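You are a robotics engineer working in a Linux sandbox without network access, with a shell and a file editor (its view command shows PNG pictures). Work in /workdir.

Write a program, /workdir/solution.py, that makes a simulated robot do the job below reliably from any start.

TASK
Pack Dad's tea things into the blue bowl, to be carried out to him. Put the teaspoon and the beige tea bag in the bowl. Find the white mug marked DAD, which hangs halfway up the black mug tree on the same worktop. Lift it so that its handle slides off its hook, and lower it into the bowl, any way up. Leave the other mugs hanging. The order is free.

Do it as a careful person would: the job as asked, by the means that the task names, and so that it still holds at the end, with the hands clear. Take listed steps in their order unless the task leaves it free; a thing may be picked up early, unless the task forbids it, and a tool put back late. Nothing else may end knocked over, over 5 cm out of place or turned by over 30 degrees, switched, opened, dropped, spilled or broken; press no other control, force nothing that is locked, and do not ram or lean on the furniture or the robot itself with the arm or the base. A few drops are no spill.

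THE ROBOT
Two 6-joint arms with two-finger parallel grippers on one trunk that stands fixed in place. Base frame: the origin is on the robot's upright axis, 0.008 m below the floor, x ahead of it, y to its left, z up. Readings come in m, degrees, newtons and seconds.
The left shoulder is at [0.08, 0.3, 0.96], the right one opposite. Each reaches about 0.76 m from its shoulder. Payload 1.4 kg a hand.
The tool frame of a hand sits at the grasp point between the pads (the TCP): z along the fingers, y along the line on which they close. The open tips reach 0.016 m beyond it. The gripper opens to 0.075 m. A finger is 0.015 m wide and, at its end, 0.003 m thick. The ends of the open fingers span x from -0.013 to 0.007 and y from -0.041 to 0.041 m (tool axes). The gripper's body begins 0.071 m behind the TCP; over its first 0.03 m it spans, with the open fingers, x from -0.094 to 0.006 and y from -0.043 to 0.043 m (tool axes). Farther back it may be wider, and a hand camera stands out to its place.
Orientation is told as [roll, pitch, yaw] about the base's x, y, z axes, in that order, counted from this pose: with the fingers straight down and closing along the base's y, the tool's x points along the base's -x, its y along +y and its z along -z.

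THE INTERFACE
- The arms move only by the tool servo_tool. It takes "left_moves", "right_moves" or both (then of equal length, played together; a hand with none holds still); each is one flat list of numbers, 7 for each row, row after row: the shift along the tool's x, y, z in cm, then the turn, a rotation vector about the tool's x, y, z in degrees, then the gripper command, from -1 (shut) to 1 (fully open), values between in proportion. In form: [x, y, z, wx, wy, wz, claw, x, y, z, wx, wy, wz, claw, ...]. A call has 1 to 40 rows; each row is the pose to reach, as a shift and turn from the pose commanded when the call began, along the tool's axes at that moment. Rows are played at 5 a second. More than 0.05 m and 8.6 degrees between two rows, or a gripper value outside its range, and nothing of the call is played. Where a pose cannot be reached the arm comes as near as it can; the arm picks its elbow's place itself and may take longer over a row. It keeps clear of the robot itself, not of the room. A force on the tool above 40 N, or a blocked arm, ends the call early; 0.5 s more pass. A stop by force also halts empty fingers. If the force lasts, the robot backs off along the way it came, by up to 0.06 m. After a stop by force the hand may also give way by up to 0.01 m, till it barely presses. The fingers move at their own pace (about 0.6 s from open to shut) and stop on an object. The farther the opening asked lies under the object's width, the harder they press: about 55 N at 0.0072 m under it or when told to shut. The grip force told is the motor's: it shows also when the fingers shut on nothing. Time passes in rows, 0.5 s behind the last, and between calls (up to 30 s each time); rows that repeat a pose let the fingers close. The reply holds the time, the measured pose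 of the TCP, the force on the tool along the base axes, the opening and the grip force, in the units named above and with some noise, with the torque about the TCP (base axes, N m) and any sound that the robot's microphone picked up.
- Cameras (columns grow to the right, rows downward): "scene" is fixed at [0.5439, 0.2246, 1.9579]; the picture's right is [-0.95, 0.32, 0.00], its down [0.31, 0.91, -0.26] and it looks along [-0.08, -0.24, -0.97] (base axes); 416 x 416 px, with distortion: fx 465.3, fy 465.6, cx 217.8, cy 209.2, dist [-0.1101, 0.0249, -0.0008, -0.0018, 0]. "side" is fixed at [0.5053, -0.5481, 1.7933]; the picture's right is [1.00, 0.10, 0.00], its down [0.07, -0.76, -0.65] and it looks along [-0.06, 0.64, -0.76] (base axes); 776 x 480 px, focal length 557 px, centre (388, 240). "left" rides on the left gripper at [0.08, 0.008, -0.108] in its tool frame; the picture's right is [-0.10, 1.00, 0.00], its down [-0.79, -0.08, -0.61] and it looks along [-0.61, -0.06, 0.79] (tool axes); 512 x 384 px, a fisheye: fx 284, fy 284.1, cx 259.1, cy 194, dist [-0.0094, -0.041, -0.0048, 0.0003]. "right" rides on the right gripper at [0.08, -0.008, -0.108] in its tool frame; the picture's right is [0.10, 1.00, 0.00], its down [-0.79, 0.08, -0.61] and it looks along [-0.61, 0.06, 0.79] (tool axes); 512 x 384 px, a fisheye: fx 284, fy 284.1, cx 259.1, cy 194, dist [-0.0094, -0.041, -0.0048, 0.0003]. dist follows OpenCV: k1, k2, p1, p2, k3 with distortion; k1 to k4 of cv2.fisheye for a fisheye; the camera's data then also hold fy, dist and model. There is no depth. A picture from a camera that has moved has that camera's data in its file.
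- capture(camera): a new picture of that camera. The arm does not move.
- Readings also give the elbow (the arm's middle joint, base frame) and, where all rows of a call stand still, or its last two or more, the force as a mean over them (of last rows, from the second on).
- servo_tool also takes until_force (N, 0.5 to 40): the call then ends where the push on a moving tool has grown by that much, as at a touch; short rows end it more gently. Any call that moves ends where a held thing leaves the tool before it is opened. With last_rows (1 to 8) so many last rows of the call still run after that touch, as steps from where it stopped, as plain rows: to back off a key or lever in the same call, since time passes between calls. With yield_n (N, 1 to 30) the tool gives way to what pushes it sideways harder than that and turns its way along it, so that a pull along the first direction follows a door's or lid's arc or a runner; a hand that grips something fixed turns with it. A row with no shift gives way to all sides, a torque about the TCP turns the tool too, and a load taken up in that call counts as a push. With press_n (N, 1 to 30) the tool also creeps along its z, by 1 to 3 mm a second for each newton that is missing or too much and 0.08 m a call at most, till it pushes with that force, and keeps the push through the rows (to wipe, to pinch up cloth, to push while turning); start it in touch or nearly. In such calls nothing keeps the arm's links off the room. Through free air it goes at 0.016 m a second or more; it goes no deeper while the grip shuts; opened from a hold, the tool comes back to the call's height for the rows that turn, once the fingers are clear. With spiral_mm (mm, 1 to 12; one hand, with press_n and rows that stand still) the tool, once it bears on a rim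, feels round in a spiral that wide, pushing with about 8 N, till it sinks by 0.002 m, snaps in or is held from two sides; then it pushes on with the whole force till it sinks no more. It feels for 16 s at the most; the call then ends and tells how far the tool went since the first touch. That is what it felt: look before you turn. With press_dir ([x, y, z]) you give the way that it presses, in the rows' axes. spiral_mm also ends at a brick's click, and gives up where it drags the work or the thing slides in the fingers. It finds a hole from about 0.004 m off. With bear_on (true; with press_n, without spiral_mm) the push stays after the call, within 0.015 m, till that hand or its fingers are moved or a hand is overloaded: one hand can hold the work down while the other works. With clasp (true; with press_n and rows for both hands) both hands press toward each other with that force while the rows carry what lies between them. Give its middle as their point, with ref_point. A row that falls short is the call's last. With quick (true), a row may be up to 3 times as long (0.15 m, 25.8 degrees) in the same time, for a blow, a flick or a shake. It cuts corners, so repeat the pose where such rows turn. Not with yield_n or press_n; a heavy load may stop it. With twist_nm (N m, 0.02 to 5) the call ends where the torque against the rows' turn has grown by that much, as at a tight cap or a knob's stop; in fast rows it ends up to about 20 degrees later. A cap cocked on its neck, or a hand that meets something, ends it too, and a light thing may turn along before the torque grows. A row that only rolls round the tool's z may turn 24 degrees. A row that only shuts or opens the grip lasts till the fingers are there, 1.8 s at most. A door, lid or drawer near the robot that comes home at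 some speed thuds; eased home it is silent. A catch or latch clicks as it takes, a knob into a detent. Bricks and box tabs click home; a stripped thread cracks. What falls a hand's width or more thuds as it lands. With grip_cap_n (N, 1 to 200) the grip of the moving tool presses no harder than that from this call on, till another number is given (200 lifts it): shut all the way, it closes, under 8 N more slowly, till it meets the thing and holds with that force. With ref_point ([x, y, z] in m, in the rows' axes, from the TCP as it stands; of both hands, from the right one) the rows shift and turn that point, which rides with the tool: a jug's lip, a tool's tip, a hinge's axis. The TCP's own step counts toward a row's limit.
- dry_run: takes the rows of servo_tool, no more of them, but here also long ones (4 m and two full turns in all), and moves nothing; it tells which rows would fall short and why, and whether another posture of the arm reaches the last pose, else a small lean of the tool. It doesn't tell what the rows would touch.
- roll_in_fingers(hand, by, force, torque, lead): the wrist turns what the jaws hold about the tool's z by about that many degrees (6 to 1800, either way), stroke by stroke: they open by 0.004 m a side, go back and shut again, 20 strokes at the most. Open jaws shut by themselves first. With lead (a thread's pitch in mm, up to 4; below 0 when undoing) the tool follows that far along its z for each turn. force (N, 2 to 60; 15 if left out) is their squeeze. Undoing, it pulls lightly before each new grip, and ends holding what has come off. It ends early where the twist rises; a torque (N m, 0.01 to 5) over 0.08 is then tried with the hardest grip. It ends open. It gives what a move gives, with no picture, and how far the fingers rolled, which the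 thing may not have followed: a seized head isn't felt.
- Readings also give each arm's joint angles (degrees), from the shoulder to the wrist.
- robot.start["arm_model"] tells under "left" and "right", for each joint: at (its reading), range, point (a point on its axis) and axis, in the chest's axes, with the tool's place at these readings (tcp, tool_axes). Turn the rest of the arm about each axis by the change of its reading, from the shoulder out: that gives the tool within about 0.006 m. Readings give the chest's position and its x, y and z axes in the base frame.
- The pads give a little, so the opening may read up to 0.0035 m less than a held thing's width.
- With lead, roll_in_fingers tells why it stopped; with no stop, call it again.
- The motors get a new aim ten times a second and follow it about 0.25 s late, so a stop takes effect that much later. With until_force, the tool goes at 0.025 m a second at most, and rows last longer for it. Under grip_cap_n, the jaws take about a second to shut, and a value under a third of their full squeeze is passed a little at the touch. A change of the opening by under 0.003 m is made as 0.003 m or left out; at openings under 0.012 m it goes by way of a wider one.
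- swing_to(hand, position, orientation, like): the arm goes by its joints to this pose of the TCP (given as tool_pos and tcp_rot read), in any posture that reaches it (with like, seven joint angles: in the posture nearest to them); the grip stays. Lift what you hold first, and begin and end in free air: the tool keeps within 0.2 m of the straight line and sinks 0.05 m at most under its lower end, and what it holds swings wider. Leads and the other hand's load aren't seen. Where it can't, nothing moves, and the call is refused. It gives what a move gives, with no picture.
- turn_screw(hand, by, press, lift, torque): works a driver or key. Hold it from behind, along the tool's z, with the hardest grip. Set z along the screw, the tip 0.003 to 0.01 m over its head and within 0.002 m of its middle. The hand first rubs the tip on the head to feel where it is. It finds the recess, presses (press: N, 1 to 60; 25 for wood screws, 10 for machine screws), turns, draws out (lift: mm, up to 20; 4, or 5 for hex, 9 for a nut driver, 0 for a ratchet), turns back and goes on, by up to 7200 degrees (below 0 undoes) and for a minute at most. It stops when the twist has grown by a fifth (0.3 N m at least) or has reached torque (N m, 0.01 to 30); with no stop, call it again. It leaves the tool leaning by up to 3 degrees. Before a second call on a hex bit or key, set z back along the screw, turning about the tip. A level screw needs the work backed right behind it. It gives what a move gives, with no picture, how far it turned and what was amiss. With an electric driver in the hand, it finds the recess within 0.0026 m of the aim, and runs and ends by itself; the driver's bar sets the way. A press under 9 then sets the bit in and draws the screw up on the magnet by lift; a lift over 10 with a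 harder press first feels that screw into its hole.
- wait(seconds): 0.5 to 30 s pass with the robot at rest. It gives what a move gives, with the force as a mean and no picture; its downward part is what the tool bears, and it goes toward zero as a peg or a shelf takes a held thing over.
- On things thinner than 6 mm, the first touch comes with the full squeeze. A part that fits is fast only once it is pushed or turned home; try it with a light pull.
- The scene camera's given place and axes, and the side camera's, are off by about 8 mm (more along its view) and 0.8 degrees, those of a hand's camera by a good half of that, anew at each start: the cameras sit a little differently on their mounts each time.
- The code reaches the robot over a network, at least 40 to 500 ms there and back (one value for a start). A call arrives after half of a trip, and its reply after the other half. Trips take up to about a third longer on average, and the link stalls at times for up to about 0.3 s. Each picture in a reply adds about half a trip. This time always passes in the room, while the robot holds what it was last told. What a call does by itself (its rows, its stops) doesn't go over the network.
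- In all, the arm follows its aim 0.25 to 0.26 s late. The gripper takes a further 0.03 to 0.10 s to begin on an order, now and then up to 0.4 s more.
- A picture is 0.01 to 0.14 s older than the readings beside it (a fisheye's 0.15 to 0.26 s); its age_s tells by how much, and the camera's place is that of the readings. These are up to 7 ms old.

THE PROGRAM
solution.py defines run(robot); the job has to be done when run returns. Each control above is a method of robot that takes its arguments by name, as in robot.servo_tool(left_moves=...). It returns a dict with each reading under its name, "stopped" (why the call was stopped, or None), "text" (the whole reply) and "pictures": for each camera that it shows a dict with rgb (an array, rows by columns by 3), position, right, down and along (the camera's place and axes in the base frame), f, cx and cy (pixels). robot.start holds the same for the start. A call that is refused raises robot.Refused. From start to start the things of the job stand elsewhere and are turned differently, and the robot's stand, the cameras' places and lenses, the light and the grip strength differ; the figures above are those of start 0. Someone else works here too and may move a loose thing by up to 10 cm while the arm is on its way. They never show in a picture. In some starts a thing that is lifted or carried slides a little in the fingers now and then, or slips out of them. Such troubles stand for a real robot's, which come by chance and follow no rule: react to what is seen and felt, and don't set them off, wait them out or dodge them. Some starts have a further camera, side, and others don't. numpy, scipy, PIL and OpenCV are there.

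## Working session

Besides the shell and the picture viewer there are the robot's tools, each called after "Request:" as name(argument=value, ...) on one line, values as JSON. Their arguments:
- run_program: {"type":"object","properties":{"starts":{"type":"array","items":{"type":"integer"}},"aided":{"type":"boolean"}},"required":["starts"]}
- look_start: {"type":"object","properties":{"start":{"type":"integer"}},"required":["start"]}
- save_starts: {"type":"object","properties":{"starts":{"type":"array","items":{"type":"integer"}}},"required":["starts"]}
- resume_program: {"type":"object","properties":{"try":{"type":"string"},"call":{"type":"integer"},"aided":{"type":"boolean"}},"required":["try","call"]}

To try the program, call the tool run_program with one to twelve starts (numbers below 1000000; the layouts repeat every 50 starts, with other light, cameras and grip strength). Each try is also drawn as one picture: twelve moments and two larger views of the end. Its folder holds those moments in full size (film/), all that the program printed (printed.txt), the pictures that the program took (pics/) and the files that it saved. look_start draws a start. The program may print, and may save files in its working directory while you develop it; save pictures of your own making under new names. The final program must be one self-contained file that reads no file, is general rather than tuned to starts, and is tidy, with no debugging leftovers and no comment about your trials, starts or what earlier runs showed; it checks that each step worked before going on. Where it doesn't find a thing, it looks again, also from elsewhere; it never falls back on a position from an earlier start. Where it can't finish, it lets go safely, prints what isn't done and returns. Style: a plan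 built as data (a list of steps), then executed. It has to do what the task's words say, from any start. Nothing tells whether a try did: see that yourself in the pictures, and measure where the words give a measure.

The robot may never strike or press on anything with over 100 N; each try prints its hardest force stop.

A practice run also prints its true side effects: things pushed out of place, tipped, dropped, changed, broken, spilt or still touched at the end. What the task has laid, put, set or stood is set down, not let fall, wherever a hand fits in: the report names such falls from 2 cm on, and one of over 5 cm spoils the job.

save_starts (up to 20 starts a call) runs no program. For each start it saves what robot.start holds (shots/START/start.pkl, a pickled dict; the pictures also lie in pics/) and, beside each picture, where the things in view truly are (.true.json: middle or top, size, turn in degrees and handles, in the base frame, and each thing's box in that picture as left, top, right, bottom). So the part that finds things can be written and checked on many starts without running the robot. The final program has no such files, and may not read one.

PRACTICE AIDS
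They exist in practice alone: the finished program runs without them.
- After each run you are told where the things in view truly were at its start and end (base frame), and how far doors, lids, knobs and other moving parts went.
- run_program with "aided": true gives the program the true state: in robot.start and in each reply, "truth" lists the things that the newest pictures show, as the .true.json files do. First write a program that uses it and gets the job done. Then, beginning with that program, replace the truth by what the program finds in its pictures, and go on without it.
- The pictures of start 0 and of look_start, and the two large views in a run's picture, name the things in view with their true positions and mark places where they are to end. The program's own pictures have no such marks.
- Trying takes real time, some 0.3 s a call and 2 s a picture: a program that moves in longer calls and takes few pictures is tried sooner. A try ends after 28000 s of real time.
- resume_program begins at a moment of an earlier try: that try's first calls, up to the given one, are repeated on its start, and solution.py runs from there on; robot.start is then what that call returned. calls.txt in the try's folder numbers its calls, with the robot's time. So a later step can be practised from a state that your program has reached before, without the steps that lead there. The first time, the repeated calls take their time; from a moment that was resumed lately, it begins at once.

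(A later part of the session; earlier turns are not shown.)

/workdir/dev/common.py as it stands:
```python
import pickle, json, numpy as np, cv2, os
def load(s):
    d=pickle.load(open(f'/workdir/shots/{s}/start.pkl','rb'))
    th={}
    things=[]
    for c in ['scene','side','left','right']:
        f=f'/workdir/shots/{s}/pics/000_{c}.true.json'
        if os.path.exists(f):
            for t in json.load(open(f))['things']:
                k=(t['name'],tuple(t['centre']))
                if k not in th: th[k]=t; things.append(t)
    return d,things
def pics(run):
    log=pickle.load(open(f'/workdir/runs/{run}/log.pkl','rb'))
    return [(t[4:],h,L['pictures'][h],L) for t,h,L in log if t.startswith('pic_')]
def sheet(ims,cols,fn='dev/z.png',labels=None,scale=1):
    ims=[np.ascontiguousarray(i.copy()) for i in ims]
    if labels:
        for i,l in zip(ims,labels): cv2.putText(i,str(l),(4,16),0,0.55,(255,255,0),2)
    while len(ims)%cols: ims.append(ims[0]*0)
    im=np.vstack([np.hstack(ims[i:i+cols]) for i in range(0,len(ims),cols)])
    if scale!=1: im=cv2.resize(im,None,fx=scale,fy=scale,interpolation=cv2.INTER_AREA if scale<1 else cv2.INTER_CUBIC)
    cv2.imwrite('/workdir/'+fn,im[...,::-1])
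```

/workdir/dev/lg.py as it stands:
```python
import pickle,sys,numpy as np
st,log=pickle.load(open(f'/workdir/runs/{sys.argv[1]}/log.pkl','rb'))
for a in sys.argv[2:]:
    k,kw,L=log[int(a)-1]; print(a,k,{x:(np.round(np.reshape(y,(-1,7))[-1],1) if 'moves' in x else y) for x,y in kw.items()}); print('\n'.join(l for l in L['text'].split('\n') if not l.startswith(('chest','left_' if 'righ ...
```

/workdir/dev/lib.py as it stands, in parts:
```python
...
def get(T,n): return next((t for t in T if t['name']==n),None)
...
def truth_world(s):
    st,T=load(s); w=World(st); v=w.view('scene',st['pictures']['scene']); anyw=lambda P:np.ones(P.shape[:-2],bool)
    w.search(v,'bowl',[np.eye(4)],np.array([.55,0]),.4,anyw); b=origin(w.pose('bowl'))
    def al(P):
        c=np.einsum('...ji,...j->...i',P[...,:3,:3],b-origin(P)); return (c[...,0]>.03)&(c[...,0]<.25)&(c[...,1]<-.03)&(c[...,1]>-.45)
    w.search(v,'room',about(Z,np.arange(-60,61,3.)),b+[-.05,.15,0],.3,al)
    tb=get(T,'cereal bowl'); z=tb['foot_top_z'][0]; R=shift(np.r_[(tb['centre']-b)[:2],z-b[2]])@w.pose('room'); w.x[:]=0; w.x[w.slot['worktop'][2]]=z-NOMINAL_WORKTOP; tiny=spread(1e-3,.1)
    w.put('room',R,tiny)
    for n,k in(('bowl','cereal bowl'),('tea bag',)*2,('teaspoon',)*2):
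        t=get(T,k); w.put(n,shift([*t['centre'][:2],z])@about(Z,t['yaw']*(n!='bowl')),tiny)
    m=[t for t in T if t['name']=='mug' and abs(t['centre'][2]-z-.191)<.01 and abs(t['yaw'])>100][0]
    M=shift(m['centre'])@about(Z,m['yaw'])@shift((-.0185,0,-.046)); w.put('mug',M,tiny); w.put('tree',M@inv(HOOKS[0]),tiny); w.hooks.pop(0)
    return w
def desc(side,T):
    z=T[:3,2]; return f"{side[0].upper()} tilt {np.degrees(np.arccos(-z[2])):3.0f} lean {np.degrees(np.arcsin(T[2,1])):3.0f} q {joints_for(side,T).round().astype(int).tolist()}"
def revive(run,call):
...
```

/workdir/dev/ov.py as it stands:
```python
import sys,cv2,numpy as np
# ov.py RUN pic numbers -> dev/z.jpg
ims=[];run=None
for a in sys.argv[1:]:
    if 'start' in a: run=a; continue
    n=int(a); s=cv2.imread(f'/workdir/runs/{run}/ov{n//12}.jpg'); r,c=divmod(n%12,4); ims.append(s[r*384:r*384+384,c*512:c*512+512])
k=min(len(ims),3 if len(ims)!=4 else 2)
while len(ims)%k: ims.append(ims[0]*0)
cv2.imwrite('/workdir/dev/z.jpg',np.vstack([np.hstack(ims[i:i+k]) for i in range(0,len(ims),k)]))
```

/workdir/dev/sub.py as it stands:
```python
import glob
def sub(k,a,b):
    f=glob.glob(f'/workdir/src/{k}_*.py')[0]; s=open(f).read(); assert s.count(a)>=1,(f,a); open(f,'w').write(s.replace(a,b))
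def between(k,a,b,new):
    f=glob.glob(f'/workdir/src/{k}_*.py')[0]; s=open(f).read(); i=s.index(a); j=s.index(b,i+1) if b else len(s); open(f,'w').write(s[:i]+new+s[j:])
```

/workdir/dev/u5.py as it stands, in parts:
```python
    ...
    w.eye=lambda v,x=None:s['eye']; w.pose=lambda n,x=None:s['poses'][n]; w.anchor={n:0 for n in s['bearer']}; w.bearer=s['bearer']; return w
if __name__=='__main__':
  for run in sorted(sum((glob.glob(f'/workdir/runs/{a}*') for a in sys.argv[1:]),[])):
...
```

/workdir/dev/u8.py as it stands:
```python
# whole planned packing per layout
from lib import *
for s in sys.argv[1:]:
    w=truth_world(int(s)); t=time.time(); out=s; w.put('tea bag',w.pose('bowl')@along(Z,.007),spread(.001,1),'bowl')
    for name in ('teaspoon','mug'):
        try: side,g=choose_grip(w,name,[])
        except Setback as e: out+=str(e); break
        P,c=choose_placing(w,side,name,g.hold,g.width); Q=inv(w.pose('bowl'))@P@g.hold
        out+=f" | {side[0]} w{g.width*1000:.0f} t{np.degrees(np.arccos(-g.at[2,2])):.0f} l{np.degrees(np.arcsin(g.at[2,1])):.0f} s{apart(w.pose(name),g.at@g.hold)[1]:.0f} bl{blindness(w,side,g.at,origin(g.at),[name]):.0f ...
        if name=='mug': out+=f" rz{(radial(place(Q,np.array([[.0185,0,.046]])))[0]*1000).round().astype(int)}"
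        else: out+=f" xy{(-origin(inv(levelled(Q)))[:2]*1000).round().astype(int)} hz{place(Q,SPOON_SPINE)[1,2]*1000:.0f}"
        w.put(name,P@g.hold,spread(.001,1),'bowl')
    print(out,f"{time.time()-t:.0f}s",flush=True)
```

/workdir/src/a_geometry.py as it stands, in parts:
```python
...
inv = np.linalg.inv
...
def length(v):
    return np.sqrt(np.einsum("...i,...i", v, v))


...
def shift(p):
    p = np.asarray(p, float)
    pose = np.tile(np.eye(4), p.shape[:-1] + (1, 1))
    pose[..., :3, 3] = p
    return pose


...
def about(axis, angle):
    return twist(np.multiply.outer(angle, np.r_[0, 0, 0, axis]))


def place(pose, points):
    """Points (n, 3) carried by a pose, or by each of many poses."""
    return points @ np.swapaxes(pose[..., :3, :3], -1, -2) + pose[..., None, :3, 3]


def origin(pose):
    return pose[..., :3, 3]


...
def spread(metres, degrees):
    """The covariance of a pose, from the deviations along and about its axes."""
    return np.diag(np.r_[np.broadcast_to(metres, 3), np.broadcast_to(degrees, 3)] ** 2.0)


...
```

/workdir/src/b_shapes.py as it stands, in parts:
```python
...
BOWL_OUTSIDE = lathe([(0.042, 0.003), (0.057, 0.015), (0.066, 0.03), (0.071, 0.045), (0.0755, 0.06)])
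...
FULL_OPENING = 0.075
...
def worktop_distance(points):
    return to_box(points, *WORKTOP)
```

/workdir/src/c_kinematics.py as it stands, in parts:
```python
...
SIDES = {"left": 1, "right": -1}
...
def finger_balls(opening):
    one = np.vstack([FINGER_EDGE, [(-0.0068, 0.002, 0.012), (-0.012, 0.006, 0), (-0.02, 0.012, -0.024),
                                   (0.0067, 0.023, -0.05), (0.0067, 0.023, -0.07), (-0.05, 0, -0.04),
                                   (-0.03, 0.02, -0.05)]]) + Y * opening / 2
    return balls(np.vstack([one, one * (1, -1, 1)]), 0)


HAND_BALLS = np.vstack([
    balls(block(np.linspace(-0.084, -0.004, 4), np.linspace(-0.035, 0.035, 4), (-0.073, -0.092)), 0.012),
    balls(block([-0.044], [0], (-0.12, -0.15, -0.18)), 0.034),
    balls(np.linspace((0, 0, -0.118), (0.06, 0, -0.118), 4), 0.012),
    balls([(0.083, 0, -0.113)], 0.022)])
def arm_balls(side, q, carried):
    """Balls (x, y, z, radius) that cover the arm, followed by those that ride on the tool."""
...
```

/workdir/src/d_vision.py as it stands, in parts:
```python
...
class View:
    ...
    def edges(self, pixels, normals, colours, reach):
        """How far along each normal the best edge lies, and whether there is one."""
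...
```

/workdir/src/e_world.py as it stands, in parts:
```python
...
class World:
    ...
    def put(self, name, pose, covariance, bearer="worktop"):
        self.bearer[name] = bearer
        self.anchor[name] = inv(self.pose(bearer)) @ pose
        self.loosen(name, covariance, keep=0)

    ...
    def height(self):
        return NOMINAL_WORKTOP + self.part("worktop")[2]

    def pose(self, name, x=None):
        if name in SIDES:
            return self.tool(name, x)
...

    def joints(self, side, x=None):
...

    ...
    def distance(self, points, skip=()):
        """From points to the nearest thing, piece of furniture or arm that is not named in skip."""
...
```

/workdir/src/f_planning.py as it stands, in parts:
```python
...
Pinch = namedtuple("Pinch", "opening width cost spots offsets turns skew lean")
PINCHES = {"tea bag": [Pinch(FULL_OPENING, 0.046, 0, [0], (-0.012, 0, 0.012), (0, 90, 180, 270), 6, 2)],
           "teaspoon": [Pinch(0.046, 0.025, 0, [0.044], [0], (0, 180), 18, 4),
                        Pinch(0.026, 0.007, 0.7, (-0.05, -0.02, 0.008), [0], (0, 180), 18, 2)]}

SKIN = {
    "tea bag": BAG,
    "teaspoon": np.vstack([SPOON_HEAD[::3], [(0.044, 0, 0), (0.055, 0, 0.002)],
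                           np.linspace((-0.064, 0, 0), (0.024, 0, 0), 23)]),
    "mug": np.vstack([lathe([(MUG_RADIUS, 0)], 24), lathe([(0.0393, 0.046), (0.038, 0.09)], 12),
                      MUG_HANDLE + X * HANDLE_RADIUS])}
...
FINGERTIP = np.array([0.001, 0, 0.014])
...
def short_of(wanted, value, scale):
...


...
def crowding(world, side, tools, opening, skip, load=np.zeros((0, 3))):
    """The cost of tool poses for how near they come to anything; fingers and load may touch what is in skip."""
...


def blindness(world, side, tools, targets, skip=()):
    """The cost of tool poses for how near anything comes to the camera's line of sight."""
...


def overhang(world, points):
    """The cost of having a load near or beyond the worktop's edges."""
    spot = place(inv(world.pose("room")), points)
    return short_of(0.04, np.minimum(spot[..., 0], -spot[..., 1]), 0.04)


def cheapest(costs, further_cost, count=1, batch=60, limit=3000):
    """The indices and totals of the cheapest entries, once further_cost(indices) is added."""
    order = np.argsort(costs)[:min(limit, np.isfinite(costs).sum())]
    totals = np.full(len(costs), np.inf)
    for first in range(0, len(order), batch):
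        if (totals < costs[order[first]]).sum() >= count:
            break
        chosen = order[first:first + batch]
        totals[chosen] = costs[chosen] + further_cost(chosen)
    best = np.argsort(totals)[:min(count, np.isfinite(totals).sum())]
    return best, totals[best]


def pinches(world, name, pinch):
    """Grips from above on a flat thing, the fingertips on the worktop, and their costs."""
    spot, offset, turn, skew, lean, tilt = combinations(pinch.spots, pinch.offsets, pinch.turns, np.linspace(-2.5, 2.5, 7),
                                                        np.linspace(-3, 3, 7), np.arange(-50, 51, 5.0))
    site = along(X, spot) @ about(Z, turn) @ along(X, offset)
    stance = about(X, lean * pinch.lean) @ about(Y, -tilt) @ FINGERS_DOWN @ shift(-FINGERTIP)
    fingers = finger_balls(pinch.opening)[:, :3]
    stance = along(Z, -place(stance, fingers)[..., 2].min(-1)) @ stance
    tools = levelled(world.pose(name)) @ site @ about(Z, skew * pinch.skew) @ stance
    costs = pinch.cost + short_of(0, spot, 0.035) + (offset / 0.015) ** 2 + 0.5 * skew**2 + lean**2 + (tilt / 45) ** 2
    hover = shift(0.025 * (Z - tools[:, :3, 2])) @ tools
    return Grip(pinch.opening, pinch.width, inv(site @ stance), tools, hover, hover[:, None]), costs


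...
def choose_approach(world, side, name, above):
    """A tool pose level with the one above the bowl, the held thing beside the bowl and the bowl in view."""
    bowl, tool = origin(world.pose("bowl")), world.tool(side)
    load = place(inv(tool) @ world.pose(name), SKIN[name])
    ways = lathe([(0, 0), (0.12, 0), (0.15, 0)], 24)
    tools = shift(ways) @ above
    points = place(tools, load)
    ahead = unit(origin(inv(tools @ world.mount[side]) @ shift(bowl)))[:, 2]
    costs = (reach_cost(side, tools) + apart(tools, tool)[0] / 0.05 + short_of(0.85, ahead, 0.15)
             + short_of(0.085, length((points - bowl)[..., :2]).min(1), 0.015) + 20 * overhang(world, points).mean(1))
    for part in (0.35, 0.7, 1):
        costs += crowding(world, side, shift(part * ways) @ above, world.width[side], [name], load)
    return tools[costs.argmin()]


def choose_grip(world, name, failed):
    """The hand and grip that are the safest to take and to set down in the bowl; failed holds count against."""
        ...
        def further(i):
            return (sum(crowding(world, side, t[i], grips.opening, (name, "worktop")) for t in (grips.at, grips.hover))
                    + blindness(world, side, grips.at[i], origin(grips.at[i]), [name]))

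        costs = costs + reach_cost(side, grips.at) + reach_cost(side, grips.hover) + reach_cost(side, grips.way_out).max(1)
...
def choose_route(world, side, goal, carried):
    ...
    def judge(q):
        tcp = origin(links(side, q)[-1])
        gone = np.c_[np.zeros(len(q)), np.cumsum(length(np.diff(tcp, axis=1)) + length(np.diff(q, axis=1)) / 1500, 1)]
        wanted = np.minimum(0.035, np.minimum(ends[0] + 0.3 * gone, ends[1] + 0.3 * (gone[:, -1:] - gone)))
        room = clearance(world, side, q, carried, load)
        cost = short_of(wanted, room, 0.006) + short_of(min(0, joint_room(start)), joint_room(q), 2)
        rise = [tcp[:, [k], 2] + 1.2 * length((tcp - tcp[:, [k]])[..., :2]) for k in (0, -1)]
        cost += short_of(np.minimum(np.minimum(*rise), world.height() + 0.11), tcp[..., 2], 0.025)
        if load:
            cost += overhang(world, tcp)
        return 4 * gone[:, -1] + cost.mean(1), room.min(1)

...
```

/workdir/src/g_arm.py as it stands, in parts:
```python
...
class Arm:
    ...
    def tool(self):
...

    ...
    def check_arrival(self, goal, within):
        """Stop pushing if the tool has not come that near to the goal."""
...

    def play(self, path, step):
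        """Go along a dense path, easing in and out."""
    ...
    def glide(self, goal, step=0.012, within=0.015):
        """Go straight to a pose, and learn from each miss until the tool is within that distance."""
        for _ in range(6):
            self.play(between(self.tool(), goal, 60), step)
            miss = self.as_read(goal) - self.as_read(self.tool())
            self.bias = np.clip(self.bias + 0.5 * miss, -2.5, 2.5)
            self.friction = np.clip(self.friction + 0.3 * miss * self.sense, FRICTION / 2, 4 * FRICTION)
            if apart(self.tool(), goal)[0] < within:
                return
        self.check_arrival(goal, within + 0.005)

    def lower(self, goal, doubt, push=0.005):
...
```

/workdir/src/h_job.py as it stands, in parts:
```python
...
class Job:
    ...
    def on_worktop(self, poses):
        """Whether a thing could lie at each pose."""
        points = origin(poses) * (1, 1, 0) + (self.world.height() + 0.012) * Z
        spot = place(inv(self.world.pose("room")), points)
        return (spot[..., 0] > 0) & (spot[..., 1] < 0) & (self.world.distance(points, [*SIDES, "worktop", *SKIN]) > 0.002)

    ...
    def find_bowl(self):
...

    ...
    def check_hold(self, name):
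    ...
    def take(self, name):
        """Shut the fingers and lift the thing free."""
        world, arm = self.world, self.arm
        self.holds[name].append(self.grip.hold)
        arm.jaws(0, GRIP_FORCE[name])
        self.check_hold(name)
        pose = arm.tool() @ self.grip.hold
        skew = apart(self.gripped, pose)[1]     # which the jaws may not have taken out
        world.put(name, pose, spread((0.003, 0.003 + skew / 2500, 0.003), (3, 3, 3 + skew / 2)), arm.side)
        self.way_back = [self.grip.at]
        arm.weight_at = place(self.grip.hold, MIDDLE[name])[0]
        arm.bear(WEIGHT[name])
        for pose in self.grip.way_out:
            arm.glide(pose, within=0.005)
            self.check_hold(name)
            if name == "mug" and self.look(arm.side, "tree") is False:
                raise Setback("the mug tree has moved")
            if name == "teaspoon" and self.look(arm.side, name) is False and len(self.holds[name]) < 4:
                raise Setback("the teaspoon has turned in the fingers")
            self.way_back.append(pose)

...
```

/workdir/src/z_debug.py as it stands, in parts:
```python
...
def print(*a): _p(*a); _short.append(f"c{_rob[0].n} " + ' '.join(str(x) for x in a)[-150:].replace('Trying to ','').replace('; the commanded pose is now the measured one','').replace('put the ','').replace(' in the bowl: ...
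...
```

```bash
cd /workdir/dev && python3 - <<'EOF'
from sub import *
sub('f','Pinch(0.026, 0.007, 0.7, (-0.05, -0.02, 0.008), [0], (0, 180), 18, 2)','Pinch(0.026, 0.007, 0.7, (-0.058, -0.04, -0.02, 0), [0], (0, 180), 10, 2)')
sub('f','''    hover = shift(0.025 * (Z - tools[:, :3, 2])) @ tools
''','''    tips = place(tools, FINGERTIP + np.outer((-0.5, 0.5), pinch.opening * Y))
    costs += 3 * (from_edge(world, tips).min(1) < 0.003)
    hover = shift(0.025 * (Z - tools[:, :3, 2])) @ tools
''')
between('f','def overhang(','def cheapest(','''def from_edge(world, points):
    """How far points lie inside the worktop's edges."""
    spot = place(inv(world.pose("room")), points)
    return np.minimum(spot[..., 0], -spot[..., 1])


''')
sub('f','cost += overhang(world, tcp)','cost += short_of(0.04, from_edge(world, tcp), 0.04)')
sub('f','''             + short_of(0.085, length((points - bowl)[..., :2]).min(1), 0.015) + 20 * overhang(world, points).mean(1))''','''             + short_of(0.085, length((points - bowl)[..., :2]).min(1), 0.015)
             + short_of(0.04, from_edge(world, points), 0.009).mean(1))''')
EOF
cat > mc.py <<'EOF'
from lib import *
import lib
def disturbed(s,k):
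    w=truth_world(s); rng=np.random.default_rng(1000*k+s); name=('bowl','teaspoon','tea bag')[k%3]
    pts={'bowl':BOWL_OUTSIDE}.get(name); pts=SKIN[name] if pts is None else pts
    while True:
        a=rng.uniform(0,6.28); P=shift(rng.uniform(.03,.1)*np.array([np.cos(a),np.sin(a),0]))@w.pose(name)@about(Z,rng.uniform(-20,20)*(name!='bowl'))
        p=place(P,pts)
        if w.distance(p,(name,'worktop',*SIDES)).min()>.002 and from_edge(w,p[p[:,2]<w.height()+.01]).min()>0: break
    w.put(name,P,spread(1e-3,.1)); return w,name
if __name__=='__main__':
  for s in sys.argv[2:]:
    out=s
    for k in range(int(sys.argv[1])):
        w,m=disturbed(int(s),k)
        for name in (('tea bag','teaspoon','mug') if m=='bowl' else (m,)):
            try:
                side,g=choose_grip(w,name,[])
                c=crowding(w,side,g.at[None],g.opening,(name,'worktop'))[0]
                if c>3: out+=f" [{k} {name} tight {c:.1f}]"
            except Setback: out+=f" [{k} {m}>{name} NONE]"
    if out!=s: print(out,flush=True)
EOF
time ./par mc.py 6
```

```text
0 [3 tea bag tight 3.1]
2 [2 tea bag tight 3.3]
7 [1 teaspoon tight 5.2] [2 tea bag>tea bag NONE]
12 [5 tea bag tight 3.3]
13 [5 tea bag tight 4.3]
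16 [5 tea bag tight 3.1]
17 [0 teaspoon tight 3.1]
18 [3 bowl>tea bag NONE]
21 [0 bowl>teaspoon NONE]
23 [1 teaspoon>teaspoon NONE] [3 teaspoon tight 4.1] [4 teaspoon>teaspoon NONE]
26 [2 tea bag tight 3.2]
28 [1 teaspoon>teaspoon NONE] [2 tea bag tight 4.2] [5 tea bag>tea bag NONE]
29 [5 tea bag tight 4.9]
31 [3 tea bag tight 3.2]
32 [3 teaspoon tight 3.1]
40 [2 tea bag tight 4.5] [3 bowl>tea bag NONE]
41 [1 teaspoon>teaspoon NONE]
44 [1 teaspoon>teaspoon NONE]
49 [3 teaspoon tight 4.0] [5 tea bag tight 3.4]
real	3m14.821s
user	6m20.586s
sys	0m4.335s
```

```bash
cd /workdir/dev && python3 - <<'EOF'
from sub import *
sub('f','np.arange(-50, 51, 5.0))','np.arange(-50, 76, 5.0))')
sub('f','''{"tea bag": [Pinch(FULL_OPENING, 0.046, 0, [0], (-0.012, 0, 0.012), (0, 90, 180, 270), 6, 2)],''','''{"tea bag": [Pinch(FULL_OPENING, 0.046, 0, [0], (-0.012, 0, 0.012), (0, 90, 180, 270), 6, 2),
                       Pinch(0.064, 0.046, 2, [0], (-0.022, -0.012, 0, 0.02), (0, 90, 180, 270), 3, 2)],''')
EOF
cat > mc2.py <<'EOF'
from mc import *
for s,k,name in [(7,2,'tea bag'),(18,3,'tea bag'),(21,0,'teaspoon'),(23,1,'teaspoon'),(23,4,'teaspoon'),(28,1,'teaspoon'),(28,5,'tea bag'),(40,3,'tea bag'),(41,1,'teaspoon'),(44,1,'teaspoon')]:
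    w,m=disturbed(s,k); p=place(w.pose(name),SKIN[name]); R=inv(w.pose('room'))@w.pose(name)
    out=f"{s} {name} at {origin(R)[:2].round(3)} yaw {yaw(R):.0f} "+' '.join(f"{n}{w.things[n].distance(place(inv(w.pose(n)),p)).min()*1000:.0f}" for n in('bowl','tree','room'))
    try:
        side,g=choose_grip(w,name,[]); out+=f" {desc(side,g.at)} op{g.opening} c{crowding(w,side,g.at[None],g.opening,(name,'worktop'))[0]:.1f}"
    except Setback: out+=' NONE'
    print(out)
w,v,L=revive('019_start23',107)
try: side,g=choose_grip(w,'teaspoon',[]); print(desc(side,g.at))
except Setback as e: print(e)
EOF
python3 mc2.py
```

```text
7 tea bag at [ 0.142 -0.089] yaw -107 bowl5 tree47 room39 L tilt  75 lean   2 q [-13, 66, 26, 49, 71, 51] op0.075 c0.0
18 tea bag at [ 0.169 -0.157] yaw -69 bowl6 tree20 room39 L tilt  50 lean   2 q [-11, 57, 30, 60, 40, 47] op0.064 c3.7
21 teaspoon at [ 0.13  -0.365] yaw 112 bowl3 tree161 room20 NONE
23 teaspoon at [ 0.177 -0.259] yaw -3 bowl32 tree62 room21 NONE
23 teaspoon at [ 0.188 -0.2  ] yaw -10 bowl5 tree45 room38 NONE
28 teaspoon at [ 0.184 -0.258] yaw 175 bowl5 tree61 room31 NONE
28 tea bag at [ 0.149 -0.164] yaw 123 bowl11 tree45 room39 L tilt  35 lean   4 q [-13, 51, 30, 67, 16, 30] op0.064 c4.6
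40 tea bag at [ 0.158 -0.072] yaw 20 bowl33 tree36 room39 L tilt  75 lean   0 q [3, 64, 30, 38, 67, 39] op0.075 c0.0
41 teaspoon at [ 0.094 -0.39 ] yaw 35 bowl119 tree151 room27 R tilt  65 lean   0 q [15, 28, 92, -4, -12, -6] op0.026 c0.1
44 teaspoon at [ 0.165 -0.515] yaw 97 bowl89 tree175 room2 NONE
R tilt  70 lean   0 q [21, 20, 110, -20, 9, 3]
```

```bash
cd /workdir/dev && python3 - <<'EOF'
from sub import *
sub('h','(self.world.height() + 0.012) * Z','(self.world.height() + 0.008) * Z')
sub('h','''        spot = place(inv(self.world.pose("room")), points)
        return (spot[..., 0] > 0) & (spot[..., 1] < 0) & (self.world''','''        return (from_edge(self.world, points) > 0) & (self.world''')
EOF
cd ..; sed -n '/ c91 /,/ c108 /p' runs/019_start17/detail.txt | cut -c1-190
```

```text
     c91 l n2 at [0.563 0.015 0.018] miss [ -1   1 -10] 0.9 b [-0.1 -0.3 -0.1] F [ 8 -6  5] w 0.0461 g 0
> take teaspoon
     c93 l n1 at [0.564 0.014 0.017] miss [0 0 0] 0.0 b [-0.1 -0.3 -0.1] F [ 3 -2  0] w 0.0209 g 30
     c94 l n8 at [0.54  0.019 0.057] miss [ 6 -2  6] 1.9 b [-0.1 -0.3 -0.1] F [-3  3 -4] w 0.0209 g 29
     c95 l n3 at [0.54  0.019 0.056] miss [ 6 -2  7] 2.1 b [ 0.  -0.8 -0.5] F [-8  5 -3] w 0.0209 g 29
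     c96 l n3 at [0.54  0.019 0.056] miss [ 5 -2  6] 1.7 b [-0.2 -0.7 -1.5] F [ 6 -4  2] w 0.0209 g 29
     c97 l n3 at [0.54  0.018 0.057] miss [ 5 -2  5] 1.9 b [-0.2 -1.  -2. ] F [ 2 -1 -2] w 0.0209 g 30
     c98 l n2 at [0.541 0.019 0.057] miss [ 5 -2  5] 1.8 b [-0.6 -0.6 -2.5] F [ 8 -6  3] w 0.0209 g 29
     c99 l n2 at [0.542 0.02  0.057] miss [ 4 -4  6] 1.6 b [-0.7 -0.6 -2.5] F [ 3 -1 -2] w 0.0209 g 29
  pic29 c100 left bowl+0.85/0.5 tree+0.56/0.3 spoon.0.00/0.4 |  bowl[-5,4,1]  bag[-6,4,-5] poon[4,2,14] dad [0. 0.]
> carry teaspoon
  pic30 c101 scene bowl+0.84/1.0 tree+0.83/0.7 room+0.98/0.8 bag+1.00/1.0 |  bowl[-5,4,1]  bag[-6,4,-5] poon[4,2,14] dad [0. 0.]
Trying to put the teaspoon in the bowl: found no clear way for the arm
     c102 l n1 at [0.544 0.022 0.056] miss [0 0 0] 0.0 b [-0.7 -0.9 -2.5] F [ 1 -3 -1] w 0.0209 g 30
   STOP stopped in row 8 (left hand): the held thing left the tool; the commanded pose is now the measured one
Trying to put the teaspoon in the bowl: stopped in row 8 (left hand): the held thing left the tool; the commanded pose is now the measured one
> carry teaspoon
  pic31 c104 scene bowl+0.86/1.0 tree+0.85/0.7 room+0.98/0.8 bag+1.00/1.0 spoon.0.00/0.2 |  bowl[-5,4,1]  bag[-6,4,-5] poon[20,1,100] dad [0. 0.]
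     c105 l n11 at [0.489 0.061 0.142] miss [ -9   5 -28] 5.2 b [-0.7 -0.9 -2.5] F [ 3 -3  2] w 0.0 g 18
Trying to put the teaspoon in the bowl: the teaspoon is not in the fingers
     c106 l n1 at [0.489 0.061 0.142] miss [0 0 0] 0.0 b [-0.7 -0.9 -2.5] F [ 2 -2  2] w 0.0 g 18
     c107 l n1 at [0.489 0.061 0.142] miss [0 0 0] 0.0 b [-0.7 -0.9 -2.5] F [ 2 -3  1] w 0.0457 g 0
> locate teaspoon
     c108 l n15 at [0.268 0.245 0.216] miss [ -2  -1 -18] 4.5 b [-0.7 -0.9 -2.5] F [ 0 -2  2] w 0.0457 g 0
```

```bash
cd /workdir; python3 dev/lg.py 019_start17 93 94 96 99 | grep -v "elbow\|torque\|gripper\|width\|time_s" | cut -c1-330; python3 dev/ov.py 019_start17 27 28 29; cd dev; python3 - <<'EOF'
from lib import *
w,v,L=revive('019_start17',100)
c,r=arm_balls('left',w.joints('left'),np.vstack([HAND_BALLS,finger_balls(.021)]))
for n in('bowl','tree','room'):
    d=w.things[n].distance(place(inv(w.pose(n)),c))-r; print(n,d.min(),place(inv(w.tool('left')),c[d.argmin()][None]))
d=worktop_distance(place(inv(w.pose('room')),c))-r; print(d.min())
EOF
```

```text
93 servo_tool {'left_moves': array([-0.,  0., -0., -0., -0.,  0., -1.]), 'grip_cap_n': 30}
left_tool_pos: [0.5695, 0.0065, 0.9469]
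left_tcp_rot: [4.9, -43.4, -13.9]
left_wrist_force: [3.4, -2.3, 0.5]
left_mean force: [3.13, -2.27, 1.04]
left_joint angles: [34.0, 47.6, 0.0, 52.6, 39.5, 108.4, 15.3]
left joints allow a turn about the tool's z of: [130.0, -100.0]
94 servo_tool {'left_moves': array([-2.4, -0. , -5.3, -0. ,  0.1, -0.2, -1. ])}
left_tool_pos: [0.5452, 0.0116, 0.9856]
left_tcp_rot: [5.6, -40.2, -14.5]
left_wrist_force: [-2.9, 2.8, -4.4]
left_joint angles: [34.8, 46.0, 0.0, 44.9, 52.4, 108.3, 16.2]
left joints allow a turn about the tool's z of: [130.0, -100.0]
96 servo_tool {'left_moves': array([-1. ,  0.2, -0.8,  0.1, -2. , -0.4, -1. ])}
left_tool_pos: [0.5459, 0.0113, 0.9856]
left_tcp_rot: [5.6, -40.3, -14.3]
left_wrist_force: [6.5, -4.0, 2.1]
left_joint angles: [34.9, 46.2, 0.0, 44.5, 52.5, 108.5, 16.4]
left joints allow a turn about the tool's z of: [130.0, -100.0]
99 servo_tool {'left_moves': array([-0.1, -0. , -0.1,  0.7,  0. , -0.4, -1. ])}
left_tool_pos: [0.5471, 0.013, 0.9859]
left_tcp_rot: [6.2, -40.5, -14.4]
left_wrist_force: [2.9, -0.7, -2.0]
left_joint angles: [34.8, 46.2, 0.0, 44.5, 52.4, 109.1, 16.3]
left joints allow a turn about the tool's z of: [130.0, -100.0]
bowl 0.02914322109744714 [[ 0.0067  0.02   -0.02  ]]
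tree 0.10912071119448742 [[-0.084  0.035 -0.073]]
room 0.029283442282320948 [[-0.084  0.035 -0.073]]
0.03826147149235948
```

View /workdir/dev/z.jpg

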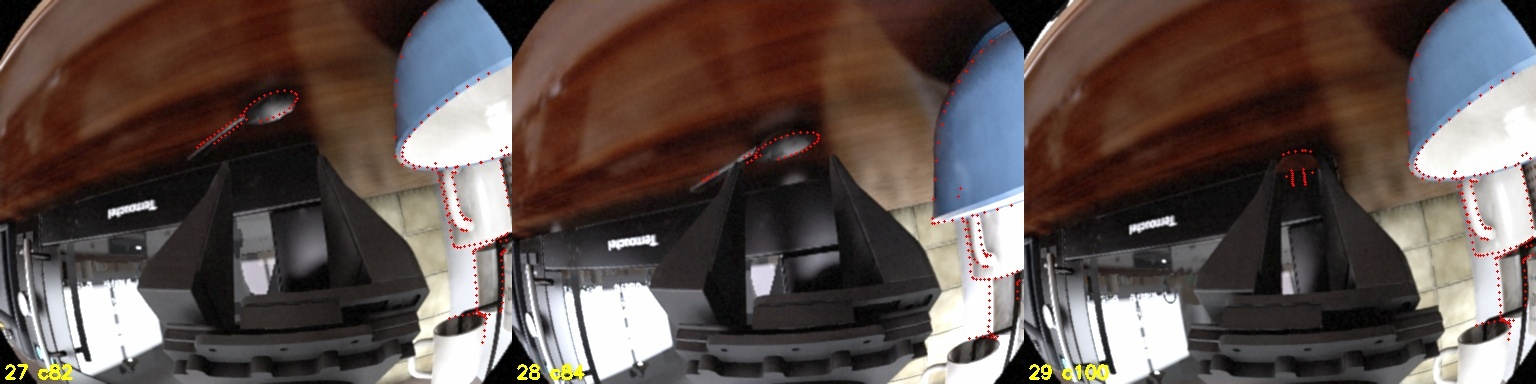

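```bash
cd /workdir/dev && python3 - <<'EOF'
from sub import *
sub('f','''            return (sum(crowding(world, side, t[i], grips.opening, (name, "worktop")) for t in (grips.at, grips.hover))
                    + blindness(world, side, grips.at[i], origin(grips.at[i]), [name]))
''','''            tools = np.array([grips.at[i], grips.hover[i]])
            load = place(np.array([grips.at[i], grips.way_out[i, -1]]) @ grips.hold[i], SKIN[name])
            return (crowding(world, side, tools, grips.opening, (name, "worktop")).sum(0)
                    + short_of(0.004, world.distance(load, (name, "worktop", side)).min((0, 2)), 0.004)
                    + blindness(world, side, grips.at[i], origin(grips.at[i]), [name]))
''')
sub('g','''        for _ in range(6):
            self.play(between''','''        before = self.bias, self.friction
        for _ in range(6):
            self.play(between''')
sub('g','''        self.check_arrival(goal, within + 0.005)
''','''        self.bias, self.friction = before
        self.check_arrival(goal, within + 0.005)
''')
sub('h','''        world, arm = self.world, self.arm
        self.find_bowl()
        for moves''','''        world, arm = self.world, self.arm
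        self.check_hold(name)
        self.find_bowl()
        for moves''')
EOF
./par u8.py | cut -d'|' -f1,2 | awk '{print $1,$3,$4,$5,$6,$7,$8}' | paste - - - ; cd ..; ./mk
```

```text
0 r w7 t20 l0 s0 bl0	1 l w7 t40 l0 s8 bl0	2 r w25 t25 l0 s30 bl0
3 r w7 t30 l0 s0 bl0	4 r w7 t15 l0 s0 bl0	5 r w7 t25 l0 s0 bl0
6 l w7 t50 l0 s0 bl0	7 r w25 t25 l0 s30 bl0	8 r w7 t35 l0 s0 bl0
9 r w7 t35 l0 s0 bl0	10 r w25 t50 l8 s0 bl0	11 r w7 t35 l0 s0 bl0
12 r w7 t20 l0 s0 bl0	13 r w7 t20 l0 s0 bl0	14 l w7 t35 l0 s0 bl0
15 r w7 t35 l0 s17 bl0	16 r w7 t20 l0 s0 bl0	17 r w25 t50 l-4 s45 bl0
18 r w25 t50 l4 s30 bl0	19 r w7 t40 l0 s8 bl0	20 r w25 t30 l0 s15 bl0
21 l w7 t45 l0 s25 bl0	22 r w25 t50 l8 s45 bl0	23 r w7 t40 l0 s25 bl0
24 r w7 t45 l2 s17 bl0	25 r w7 t20 l0 s0 bl0	26 r w7 t25 l0 s0 bl0
27 l w7 t65 l0 s8 bl0	28 r w25 t35 l0 s30 bl0	29 l w7 t50 l0 s8 bl0
30 l w7 t45 l0 s8 bl0	31 r w7 t35 l0 s8 bl0	32 r w25 t25 l0 s30 bl0
33 l w7 t60 l0 s0 bl0	34 l w7 t45 l0 s8 bl0	35 l w7 t50 l0 s0 bl0
36 r w25 t50 l-4 s45 bl0	37 r w7 t25 l0 s0 bl0	38 r w25 t55 l0 s45 bl0
39 r w7 t20 l0 s0 bl0	40 r w25 t30 l0 s0 bl0	41 l w7 t65 l0 s8 bl0
42 r w7 t35 l0 s17 bl0	43 r w7 t50 l0 s0 bl0	44 r w7 t30 l0 s0 bl0
45 r w7 t40 l0 s0 bl0	46 r w7 t40 l0 s8 bl0	47 r w7 t35 l0 s17 bl0
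48 r w7 t30 l0 s0 bl0	49 r w7 t25 l0 s0 bl0	
```

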